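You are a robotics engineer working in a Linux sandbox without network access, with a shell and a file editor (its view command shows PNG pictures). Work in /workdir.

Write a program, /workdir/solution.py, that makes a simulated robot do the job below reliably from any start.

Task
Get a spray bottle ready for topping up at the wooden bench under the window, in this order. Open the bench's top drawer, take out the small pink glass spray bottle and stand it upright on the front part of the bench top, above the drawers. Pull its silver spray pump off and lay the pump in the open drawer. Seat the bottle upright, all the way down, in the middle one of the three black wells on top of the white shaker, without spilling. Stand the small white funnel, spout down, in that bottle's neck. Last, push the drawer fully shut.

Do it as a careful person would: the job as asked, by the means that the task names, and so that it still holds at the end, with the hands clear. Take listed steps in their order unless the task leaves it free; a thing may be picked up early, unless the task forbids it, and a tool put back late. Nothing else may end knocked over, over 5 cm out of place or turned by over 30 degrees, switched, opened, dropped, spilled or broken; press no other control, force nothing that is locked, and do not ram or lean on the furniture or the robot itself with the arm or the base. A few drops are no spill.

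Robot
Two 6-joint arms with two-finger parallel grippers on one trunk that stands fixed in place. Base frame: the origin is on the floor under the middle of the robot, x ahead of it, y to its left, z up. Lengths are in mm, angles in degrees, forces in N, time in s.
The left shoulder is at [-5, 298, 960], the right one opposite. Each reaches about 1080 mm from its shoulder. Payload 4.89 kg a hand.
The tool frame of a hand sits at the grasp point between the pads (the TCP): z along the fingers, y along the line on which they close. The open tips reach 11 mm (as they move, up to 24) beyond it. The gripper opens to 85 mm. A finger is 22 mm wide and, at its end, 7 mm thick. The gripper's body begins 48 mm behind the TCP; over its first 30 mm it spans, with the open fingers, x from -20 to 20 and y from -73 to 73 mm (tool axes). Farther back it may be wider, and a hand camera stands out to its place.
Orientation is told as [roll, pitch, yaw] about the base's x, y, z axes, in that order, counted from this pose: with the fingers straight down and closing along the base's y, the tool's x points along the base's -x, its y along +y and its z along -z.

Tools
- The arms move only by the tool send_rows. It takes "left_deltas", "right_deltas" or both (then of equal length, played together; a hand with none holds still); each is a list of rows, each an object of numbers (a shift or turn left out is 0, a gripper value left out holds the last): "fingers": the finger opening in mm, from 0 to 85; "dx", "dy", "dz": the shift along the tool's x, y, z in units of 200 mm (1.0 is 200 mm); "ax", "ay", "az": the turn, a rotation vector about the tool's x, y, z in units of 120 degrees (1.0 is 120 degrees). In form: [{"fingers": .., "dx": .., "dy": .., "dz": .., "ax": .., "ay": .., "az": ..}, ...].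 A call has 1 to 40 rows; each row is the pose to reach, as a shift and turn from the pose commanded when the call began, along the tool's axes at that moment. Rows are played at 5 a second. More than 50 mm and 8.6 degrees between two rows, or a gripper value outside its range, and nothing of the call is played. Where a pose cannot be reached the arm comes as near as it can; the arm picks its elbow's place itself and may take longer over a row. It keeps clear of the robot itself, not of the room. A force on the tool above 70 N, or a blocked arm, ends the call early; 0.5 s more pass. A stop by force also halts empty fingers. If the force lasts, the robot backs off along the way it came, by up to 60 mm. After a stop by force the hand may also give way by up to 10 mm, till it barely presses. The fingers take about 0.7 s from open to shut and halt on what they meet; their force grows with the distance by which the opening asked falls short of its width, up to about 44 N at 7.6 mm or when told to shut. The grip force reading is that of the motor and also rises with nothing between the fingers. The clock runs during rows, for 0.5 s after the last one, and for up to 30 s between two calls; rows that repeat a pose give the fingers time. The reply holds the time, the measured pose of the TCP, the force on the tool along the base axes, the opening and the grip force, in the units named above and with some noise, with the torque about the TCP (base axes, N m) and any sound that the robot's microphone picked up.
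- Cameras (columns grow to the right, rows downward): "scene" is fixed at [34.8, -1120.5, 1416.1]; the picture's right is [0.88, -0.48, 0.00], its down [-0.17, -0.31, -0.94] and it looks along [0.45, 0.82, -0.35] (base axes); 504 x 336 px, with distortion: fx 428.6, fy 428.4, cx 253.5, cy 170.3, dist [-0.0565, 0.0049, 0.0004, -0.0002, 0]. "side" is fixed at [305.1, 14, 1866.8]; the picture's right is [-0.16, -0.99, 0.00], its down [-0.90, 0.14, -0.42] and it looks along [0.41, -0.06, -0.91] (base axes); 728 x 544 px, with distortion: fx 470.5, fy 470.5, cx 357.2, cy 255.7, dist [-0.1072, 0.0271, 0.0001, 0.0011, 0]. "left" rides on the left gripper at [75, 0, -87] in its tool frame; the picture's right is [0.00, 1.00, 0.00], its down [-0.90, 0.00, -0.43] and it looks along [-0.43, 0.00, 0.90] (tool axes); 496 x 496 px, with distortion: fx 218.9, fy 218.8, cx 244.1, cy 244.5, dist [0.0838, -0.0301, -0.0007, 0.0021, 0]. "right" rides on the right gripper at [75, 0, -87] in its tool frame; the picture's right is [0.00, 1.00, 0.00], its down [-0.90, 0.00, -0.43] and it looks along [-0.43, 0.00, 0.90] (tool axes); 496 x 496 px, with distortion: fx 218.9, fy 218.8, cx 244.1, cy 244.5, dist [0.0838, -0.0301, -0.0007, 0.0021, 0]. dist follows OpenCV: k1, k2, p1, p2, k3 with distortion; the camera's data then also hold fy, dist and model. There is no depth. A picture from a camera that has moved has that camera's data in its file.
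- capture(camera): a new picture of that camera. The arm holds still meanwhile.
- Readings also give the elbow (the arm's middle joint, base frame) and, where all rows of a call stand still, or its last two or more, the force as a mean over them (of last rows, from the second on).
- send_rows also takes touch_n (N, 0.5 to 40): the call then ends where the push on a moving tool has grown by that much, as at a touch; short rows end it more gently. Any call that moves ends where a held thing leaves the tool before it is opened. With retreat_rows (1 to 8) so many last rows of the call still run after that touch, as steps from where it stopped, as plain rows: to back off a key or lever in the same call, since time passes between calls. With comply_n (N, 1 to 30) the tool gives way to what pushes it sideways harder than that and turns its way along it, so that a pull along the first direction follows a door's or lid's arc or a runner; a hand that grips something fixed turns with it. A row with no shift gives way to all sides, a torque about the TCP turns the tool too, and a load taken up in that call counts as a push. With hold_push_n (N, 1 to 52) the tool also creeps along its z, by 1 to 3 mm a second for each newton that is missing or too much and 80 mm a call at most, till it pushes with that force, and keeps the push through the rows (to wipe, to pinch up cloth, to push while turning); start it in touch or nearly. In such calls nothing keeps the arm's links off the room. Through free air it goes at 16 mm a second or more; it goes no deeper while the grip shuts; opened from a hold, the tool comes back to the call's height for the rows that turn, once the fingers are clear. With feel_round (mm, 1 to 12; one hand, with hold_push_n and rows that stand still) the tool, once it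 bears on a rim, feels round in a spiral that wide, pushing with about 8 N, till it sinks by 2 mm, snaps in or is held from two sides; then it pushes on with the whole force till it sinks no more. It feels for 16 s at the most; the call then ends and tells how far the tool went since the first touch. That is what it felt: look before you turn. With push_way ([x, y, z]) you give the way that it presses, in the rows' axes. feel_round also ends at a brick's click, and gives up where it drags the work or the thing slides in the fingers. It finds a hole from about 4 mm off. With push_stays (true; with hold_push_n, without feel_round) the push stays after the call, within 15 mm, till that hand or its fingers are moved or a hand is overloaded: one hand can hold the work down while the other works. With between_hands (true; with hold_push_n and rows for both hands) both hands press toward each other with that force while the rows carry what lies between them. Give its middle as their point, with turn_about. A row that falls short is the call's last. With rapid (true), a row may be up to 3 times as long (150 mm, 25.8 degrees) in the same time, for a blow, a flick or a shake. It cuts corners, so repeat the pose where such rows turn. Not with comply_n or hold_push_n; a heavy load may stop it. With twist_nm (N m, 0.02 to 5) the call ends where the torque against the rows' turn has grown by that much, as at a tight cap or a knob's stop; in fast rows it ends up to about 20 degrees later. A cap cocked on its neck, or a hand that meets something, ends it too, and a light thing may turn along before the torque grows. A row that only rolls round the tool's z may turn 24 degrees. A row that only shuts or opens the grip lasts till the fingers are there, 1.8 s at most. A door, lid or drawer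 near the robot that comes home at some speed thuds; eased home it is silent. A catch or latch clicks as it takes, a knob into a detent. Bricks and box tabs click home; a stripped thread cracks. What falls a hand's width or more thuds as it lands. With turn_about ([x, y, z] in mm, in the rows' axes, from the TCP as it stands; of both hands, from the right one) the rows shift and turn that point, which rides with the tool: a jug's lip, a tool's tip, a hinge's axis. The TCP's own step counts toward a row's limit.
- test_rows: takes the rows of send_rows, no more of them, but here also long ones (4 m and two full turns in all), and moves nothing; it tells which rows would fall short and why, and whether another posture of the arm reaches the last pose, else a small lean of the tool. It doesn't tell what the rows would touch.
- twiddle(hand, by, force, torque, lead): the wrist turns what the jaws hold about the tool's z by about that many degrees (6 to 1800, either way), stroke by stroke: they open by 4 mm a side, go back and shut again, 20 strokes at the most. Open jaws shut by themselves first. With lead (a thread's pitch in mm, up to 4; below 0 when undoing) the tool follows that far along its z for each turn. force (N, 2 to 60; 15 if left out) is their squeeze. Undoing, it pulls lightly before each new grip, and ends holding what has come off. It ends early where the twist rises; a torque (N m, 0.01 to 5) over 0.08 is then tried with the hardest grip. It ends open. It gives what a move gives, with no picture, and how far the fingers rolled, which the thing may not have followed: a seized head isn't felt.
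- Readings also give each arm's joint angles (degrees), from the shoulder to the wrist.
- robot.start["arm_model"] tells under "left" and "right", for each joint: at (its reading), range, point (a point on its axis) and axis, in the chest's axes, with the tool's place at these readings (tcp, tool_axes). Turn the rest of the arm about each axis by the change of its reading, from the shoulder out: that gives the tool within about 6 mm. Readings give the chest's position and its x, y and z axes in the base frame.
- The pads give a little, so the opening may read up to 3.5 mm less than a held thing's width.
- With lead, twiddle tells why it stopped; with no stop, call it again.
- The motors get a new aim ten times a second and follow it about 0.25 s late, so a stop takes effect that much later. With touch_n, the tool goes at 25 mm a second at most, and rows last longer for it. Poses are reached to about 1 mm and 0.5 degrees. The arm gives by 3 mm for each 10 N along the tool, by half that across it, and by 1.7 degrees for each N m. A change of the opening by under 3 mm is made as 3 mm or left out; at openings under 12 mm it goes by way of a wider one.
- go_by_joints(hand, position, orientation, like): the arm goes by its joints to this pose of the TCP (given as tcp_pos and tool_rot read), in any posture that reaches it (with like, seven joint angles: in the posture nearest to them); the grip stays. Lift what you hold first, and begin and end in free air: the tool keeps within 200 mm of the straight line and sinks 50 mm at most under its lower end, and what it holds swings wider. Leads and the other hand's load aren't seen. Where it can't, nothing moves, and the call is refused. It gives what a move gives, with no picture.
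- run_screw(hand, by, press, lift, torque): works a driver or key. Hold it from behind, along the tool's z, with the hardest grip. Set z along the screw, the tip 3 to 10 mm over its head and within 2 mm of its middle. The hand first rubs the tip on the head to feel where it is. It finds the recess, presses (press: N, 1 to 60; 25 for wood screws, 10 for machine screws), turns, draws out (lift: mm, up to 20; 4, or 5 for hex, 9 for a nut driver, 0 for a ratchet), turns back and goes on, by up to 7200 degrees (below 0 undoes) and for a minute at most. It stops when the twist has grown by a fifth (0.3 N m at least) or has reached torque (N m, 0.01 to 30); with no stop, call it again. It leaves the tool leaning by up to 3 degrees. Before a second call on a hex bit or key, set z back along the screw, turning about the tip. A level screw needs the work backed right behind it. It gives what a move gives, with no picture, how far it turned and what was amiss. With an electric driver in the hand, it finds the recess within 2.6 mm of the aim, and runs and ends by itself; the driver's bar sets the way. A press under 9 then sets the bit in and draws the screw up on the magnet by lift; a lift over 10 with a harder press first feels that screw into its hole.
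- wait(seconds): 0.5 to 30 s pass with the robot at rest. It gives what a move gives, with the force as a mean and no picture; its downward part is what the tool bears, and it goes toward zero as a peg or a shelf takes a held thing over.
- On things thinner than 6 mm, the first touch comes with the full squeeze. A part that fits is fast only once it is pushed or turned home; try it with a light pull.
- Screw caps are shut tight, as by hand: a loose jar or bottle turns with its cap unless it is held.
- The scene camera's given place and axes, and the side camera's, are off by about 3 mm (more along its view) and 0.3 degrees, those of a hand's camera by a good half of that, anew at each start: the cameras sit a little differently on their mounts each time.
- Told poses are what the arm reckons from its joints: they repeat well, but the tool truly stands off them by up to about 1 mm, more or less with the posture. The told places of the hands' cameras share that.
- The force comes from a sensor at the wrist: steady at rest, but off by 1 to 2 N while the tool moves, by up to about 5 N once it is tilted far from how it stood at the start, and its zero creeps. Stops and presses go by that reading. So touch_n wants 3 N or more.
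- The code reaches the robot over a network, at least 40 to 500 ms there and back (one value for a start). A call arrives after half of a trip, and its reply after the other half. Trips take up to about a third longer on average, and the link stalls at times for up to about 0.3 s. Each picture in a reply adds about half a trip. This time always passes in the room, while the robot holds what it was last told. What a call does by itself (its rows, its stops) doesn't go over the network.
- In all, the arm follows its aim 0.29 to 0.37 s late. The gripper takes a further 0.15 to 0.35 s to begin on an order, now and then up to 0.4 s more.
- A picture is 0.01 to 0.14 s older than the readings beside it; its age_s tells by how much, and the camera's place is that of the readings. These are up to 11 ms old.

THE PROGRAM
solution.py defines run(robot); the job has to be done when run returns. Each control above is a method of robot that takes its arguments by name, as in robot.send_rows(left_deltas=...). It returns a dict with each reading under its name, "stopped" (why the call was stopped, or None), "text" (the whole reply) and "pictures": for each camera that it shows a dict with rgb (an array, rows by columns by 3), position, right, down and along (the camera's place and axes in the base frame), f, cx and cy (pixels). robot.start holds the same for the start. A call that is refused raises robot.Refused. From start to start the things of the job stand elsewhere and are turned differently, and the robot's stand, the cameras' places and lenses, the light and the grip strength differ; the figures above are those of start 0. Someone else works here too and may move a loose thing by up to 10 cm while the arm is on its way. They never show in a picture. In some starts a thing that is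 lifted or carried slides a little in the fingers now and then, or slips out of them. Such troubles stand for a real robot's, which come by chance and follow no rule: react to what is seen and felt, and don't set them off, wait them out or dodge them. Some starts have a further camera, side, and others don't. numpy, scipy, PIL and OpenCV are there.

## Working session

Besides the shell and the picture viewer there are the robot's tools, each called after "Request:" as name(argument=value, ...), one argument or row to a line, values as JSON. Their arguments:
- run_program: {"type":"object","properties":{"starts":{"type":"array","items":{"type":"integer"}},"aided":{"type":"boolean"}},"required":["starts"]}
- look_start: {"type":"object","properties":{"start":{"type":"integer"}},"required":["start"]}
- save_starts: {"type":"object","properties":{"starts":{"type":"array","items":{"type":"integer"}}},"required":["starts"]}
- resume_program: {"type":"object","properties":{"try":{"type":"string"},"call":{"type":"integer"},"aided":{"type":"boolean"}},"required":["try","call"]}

Start 0 reads:
t: 0.0
left_tcp_pos: [375.3, 98.4, 1232.5]
left_tool_rot: [0.1, 0.0, 0.0]
left_wrist_force: [0.0, 0.0, 0.0]
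left_torque: [0.0, 0.0, 0.0]
left_gripper_width: 85.2
left_gripper_force: 0.0
left_joint angles: [28.3, -6.8, 0.0, 83.1, 76.2, 90.0, 28.3]
left_elbow: [13.0, 438.0, 1382.0]
right_tcp_pos: [483.3, -283.9, 1258.9]
right_tool_rot: [0.0, -0.1, 0.0]
right_wrist_force: [0.0, 0.0, 0.0]
right_torque: [0.0, 0.0, 0.0]
right_gripper_width: 85.2
right_gripper_force: 0.1
right_joint angles: [0.3, -6.8, 0.0, 79.2, 72.5, 90.0, 0.3]
right_elbow: [9.9, -413.1, 1382.0]
chest position: [-0.1, 0.1, 960.1]
chest axes: [[1.0, -0.0004, 0.0], [0.0004, 1.0, 0.0], [0.0, 0.0, 1.0]]
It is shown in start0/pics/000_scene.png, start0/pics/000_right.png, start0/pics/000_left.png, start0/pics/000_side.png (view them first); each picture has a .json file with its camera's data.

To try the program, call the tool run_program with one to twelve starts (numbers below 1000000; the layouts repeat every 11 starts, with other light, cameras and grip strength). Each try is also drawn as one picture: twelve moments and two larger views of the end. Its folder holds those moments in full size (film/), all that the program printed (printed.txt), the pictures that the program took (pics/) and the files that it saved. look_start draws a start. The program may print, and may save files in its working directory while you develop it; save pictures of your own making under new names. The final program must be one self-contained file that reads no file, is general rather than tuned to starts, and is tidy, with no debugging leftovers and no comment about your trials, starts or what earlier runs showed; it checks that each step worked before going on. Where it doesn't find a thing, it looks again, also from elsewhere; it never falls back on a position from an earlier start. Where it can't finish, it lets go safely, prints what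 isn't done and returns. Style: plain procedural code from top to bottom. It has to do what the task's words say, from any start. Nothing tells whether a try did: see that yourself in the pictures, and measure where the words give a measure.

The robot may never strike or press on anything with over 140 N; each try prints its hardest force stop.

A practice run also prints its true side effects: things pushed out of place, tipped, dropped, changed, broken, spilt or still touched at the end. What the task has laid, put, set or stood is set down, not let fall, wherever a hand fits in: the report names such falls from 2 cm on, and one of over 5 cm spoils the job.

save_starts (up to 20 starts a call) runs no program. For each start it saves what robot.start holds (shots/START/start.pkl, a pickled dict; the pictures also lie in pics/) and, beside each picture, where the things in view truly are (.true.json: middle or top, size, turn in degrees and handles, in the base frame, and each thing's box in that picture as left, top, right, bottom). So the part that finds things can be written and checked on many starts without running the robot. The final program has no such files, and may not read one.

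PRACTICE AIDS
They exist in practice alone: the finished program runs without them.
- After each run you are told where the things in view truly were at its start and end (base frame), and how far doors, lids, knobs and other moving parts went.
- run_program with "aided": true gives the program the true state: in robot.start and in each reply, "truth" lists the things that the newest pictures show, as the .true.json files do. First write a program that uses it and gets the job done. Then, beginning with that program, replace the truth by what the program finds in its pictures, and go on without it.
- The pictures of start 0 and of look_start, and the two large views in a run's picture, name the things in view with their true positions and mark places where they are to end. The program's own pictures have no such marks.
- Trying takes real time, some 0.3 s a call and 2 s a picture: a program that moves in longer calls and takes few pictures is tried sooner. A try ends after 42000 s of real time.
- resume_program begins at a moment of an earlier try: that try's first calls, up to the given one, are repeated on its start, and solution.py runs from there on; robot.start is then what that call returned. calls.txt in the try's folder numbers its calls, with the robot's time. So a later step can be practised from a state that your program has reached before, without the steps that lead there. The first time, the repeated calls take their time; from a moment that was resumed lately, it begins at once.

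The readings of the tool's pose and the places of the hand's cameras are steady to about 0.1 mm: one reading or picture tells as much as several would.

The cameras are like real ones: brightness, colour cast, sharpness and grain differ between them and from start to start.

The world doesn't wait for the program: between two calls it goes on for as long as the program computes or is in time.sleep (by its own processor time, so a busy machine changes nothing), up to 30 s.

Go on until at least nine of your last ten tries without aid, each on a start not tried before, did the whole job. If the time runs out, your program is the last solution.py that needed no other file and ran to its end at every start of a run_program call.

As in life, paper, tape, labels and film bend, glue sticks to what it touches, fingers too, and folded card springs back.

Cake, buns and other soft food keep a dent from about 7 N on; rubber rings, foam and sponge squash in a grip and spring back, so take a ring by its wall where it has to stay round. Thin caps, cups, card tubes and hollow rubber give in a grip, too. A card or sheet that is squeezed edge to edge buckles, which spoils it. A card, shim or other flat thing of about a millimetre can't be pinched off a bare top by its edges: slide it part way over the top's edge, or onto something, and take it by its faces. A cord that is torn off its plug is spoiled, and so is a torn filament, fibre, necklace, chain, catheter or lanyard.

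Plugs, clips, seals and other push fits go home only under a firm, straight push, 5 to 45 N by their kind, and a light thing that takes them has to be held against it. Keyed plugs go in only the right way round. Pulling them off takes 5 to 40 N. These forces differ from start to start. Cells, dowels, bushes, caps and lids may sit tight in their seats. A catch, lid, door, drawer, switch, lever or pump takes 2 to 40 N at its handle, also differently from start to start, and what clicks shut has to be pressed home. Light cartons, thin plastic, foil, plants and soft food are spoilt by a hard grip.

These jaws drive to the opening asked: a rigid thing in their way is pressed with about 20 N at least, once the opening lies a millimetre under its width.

```bash
cd /workdir; ls -laR . | head -50; cat start0/pics/*.json; nproc; python3 -V; pip list 2>/dev/null
```

```text
.:
total 16
drwxr-xr-x  4 agent agent 4096 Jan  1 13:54 .
drwxr-xr-x 22 root  root  4096 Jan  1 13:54 ..
drwxr-xr-x  2 agent agent 4096 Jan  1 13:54 pics
drwxr-xr-x  3 agent agent 4096 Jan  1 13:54 start0

./pics:
total 8
drwxr-xr-x 2 agent agent 4096 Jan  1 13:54 .
drwxr-xr-x 4 agent agent 4096 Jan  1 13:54 ..

./start0:
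total 12
drwxr-xr-x 3 agent agent 4096 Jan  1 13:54 .
drwxr-xr-x 4 agent agent 4096 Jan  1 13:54 ..
drwxr-xr-x 2 agent agent 4096 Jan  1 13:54 pics

./start0/pics:
total 1428
drwxr-xr-x 2 agent agent   4096 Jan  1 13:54 .
drwxr-xr-x 3 agent agent   4096 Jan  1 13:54 ..
-rw-r--r-- 1 agent agent    269 Jan  1  1970 000_left.json
-rw-r--r-- 1 agent agent 377152 Jan  1  1970 000_left.png
-rw-r--r-- 1 agent agent    275 Jan  1  1970 000_right.json
-rw-r--r-- 1 agent agent 267734 Jan  1  1970 000_right.png
-rw-r--r-- 1 agent agent    275 Jan  1  1970 000_scene.json
-rw-r--r-- 1 agent agent 239192 Jan  1  1970 000_scene.png
-rw-r--r-- 1 agent agent    274 Jan  1  1970 000_side.json
-rw-r--r-- 1 agent agent 541288 Jan  1  1970 000_side.png
{"position": [300.6, 98.4, 1320.8], "right": [-0.002, 1.0, -0.0003], "down": [0.9033, 0.0019, 0.429], "along": [0.429, 0.0005, -0.9033], "f": 218.9, "cx": 244.1, "cy": 244.5, "fy": 218.8, "dist": [0.0838, -0.0301, -0.0007, 0.0021, 0], "model": "radial", "age_s": 0.019}{"position": [407.1, -283.2, 1345.1], "right": [-0.0024, 1.0, -0.0014], "down": [0.9021, 0.0028, 0.4317], "along": [0.4317, -0.0003, -0.9021], "f": 218.9, "cx": 244.1, "cy": 244.5, "fy": 218.8, "dist": [0.0838, -0.0301, -0.0007, 0.0021, 0], "model": "radial", "age_s": 0.041}{"position": [34.8, -1120.5, 1416.1], "right": [0.8782, -0.4783, 0.0], "down": [-0.169, -0.3103, -0.9355], "along": [0.4475, 0.8215, -0.3534], "f": 428.6, "cx": 253.5, "cy": 170.3, "fy": 428.4, "dist": [-0.0565, 0.0049, 0.0004, -0.0002, 0], "model": "radial", "age_s": 0.101}{"position": [305.1, 14.0, 1866.8], "right": [-0.1556, -0.9878, 0.0], "down": [-0.8983, 0.1415, -0.4159], "along": [0.4108, -0.0647, -0.9094], "f": 470.5, "cx": 357.2, "cy": 255.7, "fy": 470.5, "dist": [-0.1072, 0.0271, 0.0001, 0.0011, 0],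 "model": "radial", "age_s": 0.109}2
Python 3.13.15
```

View /workdir/start0/pics/000_scene.png

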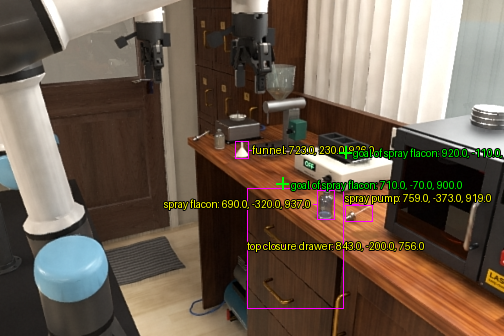

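View /workdir/start0/pics/000_side.png

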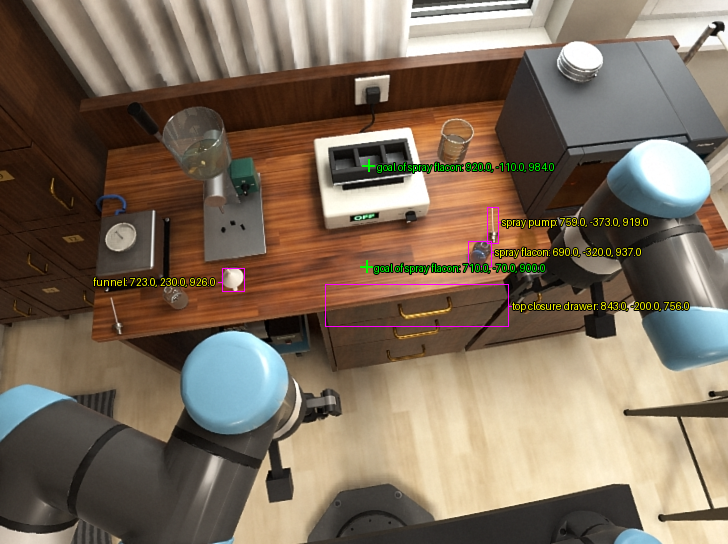

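View /workdir/start0/pics/000_left.png

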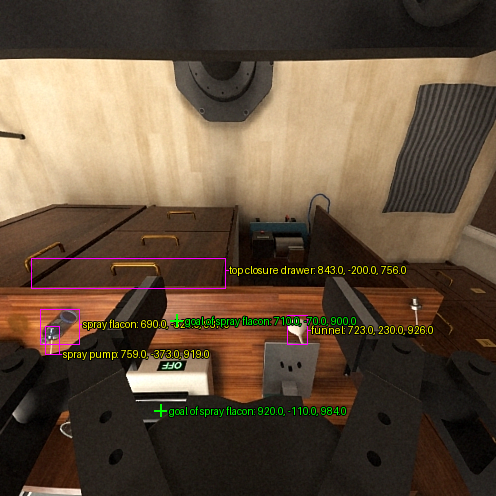

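View /workdir/start0/pics/000_right.png

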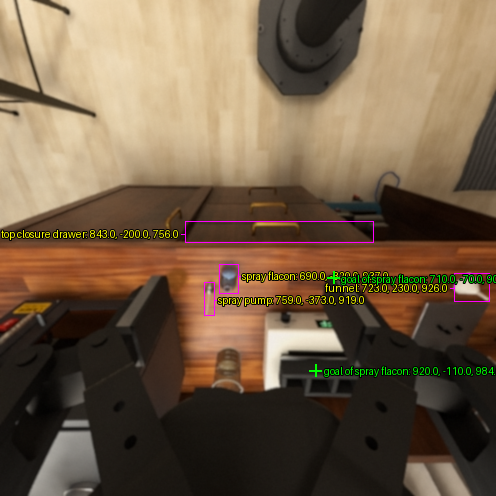

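Request:
save_starts(
  starts=[0,1,2,3,4,5,6,7,8,9,10,11,12,13,14,15,16,17,18,19],
)

```text
shots/0: start.pkl, pics/000_scene.true.json, pics/000_right.true.json, pics/000_left.true.json, pics/000_side.true.json
shots/1: start.pkl, pics/000_scene.true.json, pics/000_right.true.json, pics/000_left.true.json, pics/000_side.true.json
shots/2: start.pkl, pics/000_scene.true.json, pics/000_right.true.json, pics/000_left.true.json, pics/000_side.true.json
shots/3: start.pkl, pics/000_scene.true.json, pics/000_right.true.json, pics/000_left.true.json, pics/000_side.true.json
shots/4: start.pkl, pics/000_scene.true.json, pics/000_right.true.json, pics/000_left.true.json, pics/000_side.true.json
shots/5: start.pkl, pics/000_scene.true.json, pics/000_right.true.json, pics/000_left.true.json, pics/000_side.true.json
shots/6: start.pkl, pics/000_scene.true.json, pics/000_right.true.json, pics/000_left.true.json, pics/000_side.true.json
shots/7: start.pkl, pics/000_scene.true.json, pics/000_right.true.json, pics/000_left.true.json, pics/000_side.true.json
shots/8: start.pkl, pics/000_scene.true.json, pics/000_right.true.json, pics/000_left.true.json, pics/000_side.true.json
shots/9: start.pkl, pics/000_scene.true.json, pics/000_right.true.json, pics/000_left.true.json, pics/000_side.true.json
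shots/10: start.pkl, pics/000_scene.true.json, pics/000_right.true.json, pics/000_left.true.json, pics/000_side.true.json
shots/11: start.pkl, pics/000_scene.true.json, pics/000_right.true.json, pics/000_left.true.json, pics/000_side.true.json
shots/12: start.pkl, pics/000_scene.true.json, pics/000_right.true.json, pics/000_left.true.json, pics/000_side.true.json
shots/13: start.pkl, pics/000_scene.true.json, pics/000_right.true.json, pics/000_left.true.json, pics/000_side.true.json
shots/14: start.pkl, pics/000_scene.true.json, pics/000_right.true.json, pics/000_left.true.json, pics/000_side.true.json
shots/15: start.pkl, pics/000_scene.true.json, pics/000_right.true.json, pics/000_left.true.json, pics/000_side.true.json
shots/16: start.pkl, pics/000_scene.true.json, pics/000_right.true.json, pics/000_left.true.json, pics/000_side.true.json
shots/17: start.pkl, pics/000_scene.true.json, pics/000_right.true.json, pics/000_left.true.json, pics/000_side.true.json
shots/18: start.pkl, pics/000_scene.true.json, pics/000_right.true.json, pics/000_left.true.json, pics/000_side.true.json
shots/19: start.pkl, pics/000_scene.true.json, pics/000_right.true.json, pics/000_left.true.json, pics/000_side.true.json
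```

```bash
cd /workdir; ls shots/0 shots/0/pics; for f in shots/0/pics/*.true.json; do echo $f; cat $f; echo; done; python3 - <<'E'
import pickle
s=pickle.load(open('shots/0/start.pkl','rb'))
for k,v in s.items():
    if k=='pictures':
        for c,p in v.items():
            print(c,{a:(b.shape if a=='rgb' else b) for a,b in p.items()})
    else: print(k,':',v)
E
```

```text
shots/0:
pics
start.pkl

shots/0/pics:
000_left.json
000_left.png
000_left.true.json
000_right.json
000_right.png
000_right.true.json
000_scene.json
000_scene.png
000_scene.true.json
000_side.json
000_side.png
000_side.true.json
shots/0/pics/000_left.true.json
{"time_s": 0.0, "things": [{"name": "top closure drawer", "centre": [843.0, -200.0, 756.0], "handles": [[609.0, -200.0, 798.0]], "moves": "slides", "axis": [-1.0, 0.0, 0.0], "now": 0.0, "shut_open": [0.0, 354.0], "box": [31, 258, 225, 288]}, {"name": "bottling bench front", "top": [710.0, -70.0, 900.0], "size": [600.0, 120.0], "yaw": -90.0}, {"name": "shaker middle well", "top": [920.0, -110.0, 984.0], "size": [44.0, 48.0], "yaw": -90.0}, {"name": "funnel", "centre": [723.0, 230.0, 926.0], "size": [57.0, 48.0, 52.0], "yaw": -170.0, "tilt": 0, "foot_top_z": [900.0, 953.0], "box": [287, 315, 307, 344]}, {"name": "spray flacon", "centre": [690.0, -320.0, 937.0], "size": [40.0, 40.0, 74.0], "yaw": 180.0, "tilt": 0, "foot_top_z": [900.0, 974.0], "box": [40, 309, 79, 344]}, {"name": "spray pump", "centre": [759.0, -373.0, 919.0], "size": [24.0, 24.0, 82.0], "yaw": -90.0, "tilt": 110, "foot_top_z": [890.0, 948.0], "box": [45, 326, 59, 354]}]}
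shots/0/pics/000_right.true.json
{"time_s": 0.0, "things": [{"name": "top closure drawer", "centre": [843.0, -200.0, 756.0], "handles": [[609.0, -200.0, 798.0]], "moves": "slides", "axis": [-1.0, 0.0, 0.0], "now": 0.0, "shut_open": [0.0, 354.0], "box": [185, 221, 373, 242]}, {"name": "bottling bench front", "top": [710.0, -70.0, 900.0], "size": [600.0, 120.0], "yaw": -90.0}, {"name": "shaker middle well", "top": [920.0, -110.0, 984.0], "size": [44.0, 48.0], "yaw": -90.0}, {"name": "funnel", "centre": [723.0, 230.0, 926.0], "size": [57.0, 48.0, 52.0], "yaw": -170.0, "tilt": 0, "foot_top_z": [900.0, 953.0], "box": [454, 273, 489, 301]}, {"name": "spray flacon", "centre": [690.0, -320.0, 937.0], "size": [40.0, 40.0, 74.0], "yaw": 180.0, "tilt": 0, "foot_top_z": [900.0, 974.0], "box": [219, 264, 238, 293]}, {"name": "spray pump", "centre": [759.0, -373.0, 919.0], "size": [24.0, 24.0, 82.0], "yaw": -90.0, "tilt": 110, "foot_top_z": [890.0, 948.0], "box": [204, 282, 214, 315]}]}
shots/0/pics/000_scene.true.json
{"time_s": 0.0, "things": [{"name": "top closure drawer", "centre": [843.0, -200.0, 756.0], "handles": [[609.0, -200.0, 798.0]], "moves": "slides", "axis": [-1.0, 0.0, 0.0], "now": 0.0, "shut_open": [0.0, 354.0], "box": [247, 188, 343, 308]}, {"name": "bottling bench front", "top": [710.0, -70.0, 900.0], "size": [600.0, 120.0], "yaw": -90.0}, {"name": "shaker middle well", "top": [920.0, -110.0, 984.0], "size": [44.0, 48.0], "yaw": -90.0}, {"name": "funnel", "centre": [723.0, 230.0, 926.0], "size": [57.0, 48.0, 52.0], "yaw": -170.0, "tilt": 0, "foot_top_z": [900.0, 953.0], "box": [235, 141, 248, 158]}, {"name": "spray flacon", "centre": [690.0, -320.0, 937.0], "size": [40.0, 40.0, 74.0], "yaw": 180.0, "tilt": 0, "foot_top_z": [900.0, 974.0], "box": [317, 190, 334, 219]},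 {"name": "spray pump", "centre": [759.0, -373.0, 919.0], "size": [24.0, 24.0, 82.0], "yaw": -90.0, "tilt": 110, "foot_top_z": [890.0, 948.0], "box": [345, 205, 372, 221]}]}
shots/0/pics/000_side.true.json
{"time_s": 0.0, "things": [{"name": "top closure drawer", "centre": [843.0, -200.0, 756.0], "handles": [[609.0, -200.0, 798.0]], "moves": "slides", "axis": [-1.0, 0.0, 0.0], "now": 0.0, "shut_open": [0.0, 354.0], "box": [325, 284, 508, 326]}, {"name": "bottling bench front", "top": [710.0, -70.0, 900.0], "size": [600.0, 120.0], "yaw": -90.0}, {"name": "shaker middle well", "top": [920.0, -110.0, 984.0], "size": [44.0, 48.0], "yaw": -90.0}, {"name": "funnel", "centre": [723.0, 230.0, 926.0], "size": [57.0, 48.0, 52.0], "yaw": -170.0, "tilt": 0, "foot_top_z": [900.0, 953.0], "box": [222, 268, 244, 291]}, {"name": "spray flacon", "centre": [690.0, -320.0, 937.0], "size": [40.0, 40.0, 74.0], "yaw": 180.0, "tilt": 0, "foot_top_z": [900.0, 974.0], "box": [468, 241, 491, 266]}, {"name": "spray pump", "centre": [759.0, -373.0, 919.0], "size": [24.0, 24.0, 82.0], "yaw": -90.0, "tilt": 110, "foot_top_z": [890.0, 948.0], "box": [487, 207, 498, 243]}]}
stopped : None
text : t: 0.0
left_tcp_pos: [375.3, 98.4, 1232.5]
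left_tool_rot: [0.1, 0.0, 0.0]
left_wrist_force: [0.0, 0.0, 0.0]
left_torque: [0.0, 0.0, 0.0]
left_gripper_width: 85.2
left_gripper_force: 0.0
left_joint angles: [28.3, -6.8, 0.0, 83.1, 76.2, 90.0, 28.3]
left_elbow: [13.0, 438.0, 1382.0]
right_tcp_pos: [483.3, -283.9, 1258.9]
right_tool_rot: [0.0, -0.1, 0.0]
right_wrist_force: [0.0, 0.0, 0.0]
right_torque: [0.0, 0.0, 0.0]
right_gripper_width: 85.2
right_gripper_force: 0.1
right_joint angles: [0.3, -6.8, 0.0, 79.2, 72.5, 90.0, 0.3]
right_elbow: [9.9, -413.1, 1382.0]
chest position: [-0.1, 0.1, 960.1]
chest axes: [[1.0, -0.0004, 0.0], [0.0004, 1.0, 0.0], [0.0, 0.0, 1.0]]
t : 0.0
left_tcp_pos : [375.3, 98.4, 1232.5]
left_tool_rot : [0.1, 0.0, 0.0]
left_wrist_force : [0.0, 0.0, 0.0]
left_torque : [0.0, 0.0, 0.0]
left_gripper_width : 85.2
left_gripper_force : 0.0
left_joint angles : [28.3, -6.8, 0.0, 83.1, 76.2, 90.0, 28.3]
left_elbow : [13.0, 438.0, 1382.0]
right_tcp_pos : [483.3, -283.9, 1258.9]
right_tool_rot : [0.0, -0.1, 0.0]
right_wrist_force : [0.0, 0.0, 0.0]
right_torque : [0.0, 0.0, 0.0]
right_gripper_width : 85.2
right_gripper_force : 0.1
right_joint angles : [0.3, -6.8, 0.0, 79.2, 72.5, 90.0, 0.3]
right_elbow : [9.9, -413.1, 1382.0]
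chest position : [-0.1, 0.1, 960.1]
chest axes : [[1.0, -0.0004, 0.0], [0.0004, 1.0, 0.0], [0.0, 0.0, 1.0]]
scene {'position': array([   34.8, -1120.5,  1416.1]), 'right': array([ 0.8782, -0.4783,  0.    ]), 'down': array([-0.169 , -0.3103, -0.9355]), 'along': array([ 0.4475,  0.8215, -0.3534]), 'f': 428.6, 'cx': 253.5, 'cy': 170.3, 'fy': 428.4, 'dist': array([-0.0565,  0.0049,  0.0004, -0.0002,  0.    ]), 'model': 'radial', 'age_s': 0.101, 'rgb': (336, 504, 3)}
right {'position': array([ 407.1, -283.2, 1345.1]), 'right': array([-0.0024,  1.    , -0.0014]), 'down': array([0.9021, 0.0028, 0.4317]), 'along': array([ 4.317e-01, -3.000e-04, -9.021e-01]), 'f': 218.9, 'cx': 244.1, 'cy': 244.5, 'fy': 218.8, 'dist': array([ 0.0838, -0.0301, -0.0007,  0.0021,  0.    ]), 'model': 'radial', 'age_s': 0.041, 'rgb': (496, 496, 3)}
left {'position': array([ 300.6,   98.4, 1320.8]), 'right': array([-2.e-03,  1.e+00, -3.e-04]), 'down': array([0.9033, 0.0019, 0.429 ]), 'along': array([ 4.290e-01,  5.000e-04, -9.033e-01]), 'f': 218.9, 'cx': 244.1, 'cy': 244.5, 'fy': 218.8, 'dist': array([ 0.0838, -0.0301, -0.0007,  0.0021,  0.    ]), 'model': 'radial', 'age_s': 0.019, 'rgb': (496, 496, 3)}
side {'position': array([ 305.1,   14. , 1866.8]), 'right': array([-0.1556, -0.9878,  0.    ]), 'down': array([-0.8983,  0.1415, -0.4159]), 'along': array([ 0.4108, -0.0647, -0.9094]), 'f': 470.5, 'cx': 357.2, 'cy': 255.7, 'fy': 470.5, 'dist': array([-1.072e-01,  2.710e-02,  1.000e-04,  1.100e-03,  0.000e+00]), 'model': 'radial', 'age_s': 0.109, 'rgb': (544, 728, 3)}
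arm_model : {'left': {'at': [28.27, -6.8, 0.0, 83.11, 76.25, 90.05, 28.32], 'range': [[-170.0, 170.0], [-95.0, 112.0], [0.0, 0.0], [2.0, 164.0], [-66.0, 273.0], [-170.0, 170.0], [-175.0, 175.0]], 'point': [[60.0, 420.0, 0.0], [-5.4, 298.5, 0.0], [-5.4, 298.5, 0.0], [12.4, 437.7, 422.0], [347.8, 257.3, 514.8], [287.6, 145.4, 514.8], [375.6, 98.2, 414.7]], 'axis': [[0.0, 0.0, -1.0], [0.4737, 0.8807, 0.0], [0.0, 0.0, 0.0], [0.4737, 0.8807, 0.0], [-0.4737, -0.8807, 0.0], [0.8807, -0.4737, -0.0011], [0.0006, -0.0012, 1.0]], 'slides': [False, False, False, False, False, False, False], 'tcp': [375.6, 98.4, 272.6], 'tool_axes': [[-1.0, -0.0008, 0.0006], [-0.0008, 1.0, 0.0012], [-0.0006, 0.0012, -1.0]]}, 'right': {'at': [0.33, -6.77, 0.0, 79.17, 72.54, 90.01, 0.27], 'range': [[-170.0, 170.0], [-95.0, 112.0], [0.0, 0.0], [2.0, 164.0], [-66.0, 273.0], [-170.0, 170.0], [-175.0, 175.0]], 'point': [[60.0, -420.0, 0.0], [59.2, -282.0, 0.0], [59.2, -282.0, 0.0], [9.9, -413.3, 422.0], [383.5, -411.1, 540.6], [382.8, -284.1, 540.6], [483.0, -283.6, 440.8]], 'axis': [[0.0, 0.0, 1.0], [-0.0058, 1.0, 0.0], [0.0, 0.0, 0.0], [-0.0058, 1.0, 0.0], [0.0058, -1.0, 0.0], [-1.0, -0.0058, -0.0024], [0.0024, -0.0001, -1.0]], 'slides': [False, False, False, False, False, False, False], 'tcp': [483.4, -283.6, 298.7], 'tool_axes': [[-1.0, -0.0011, -0.0024], [-0.0011, 1.0, -0.0001], [0.0024, -0.0001, -1.0]]}}
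```

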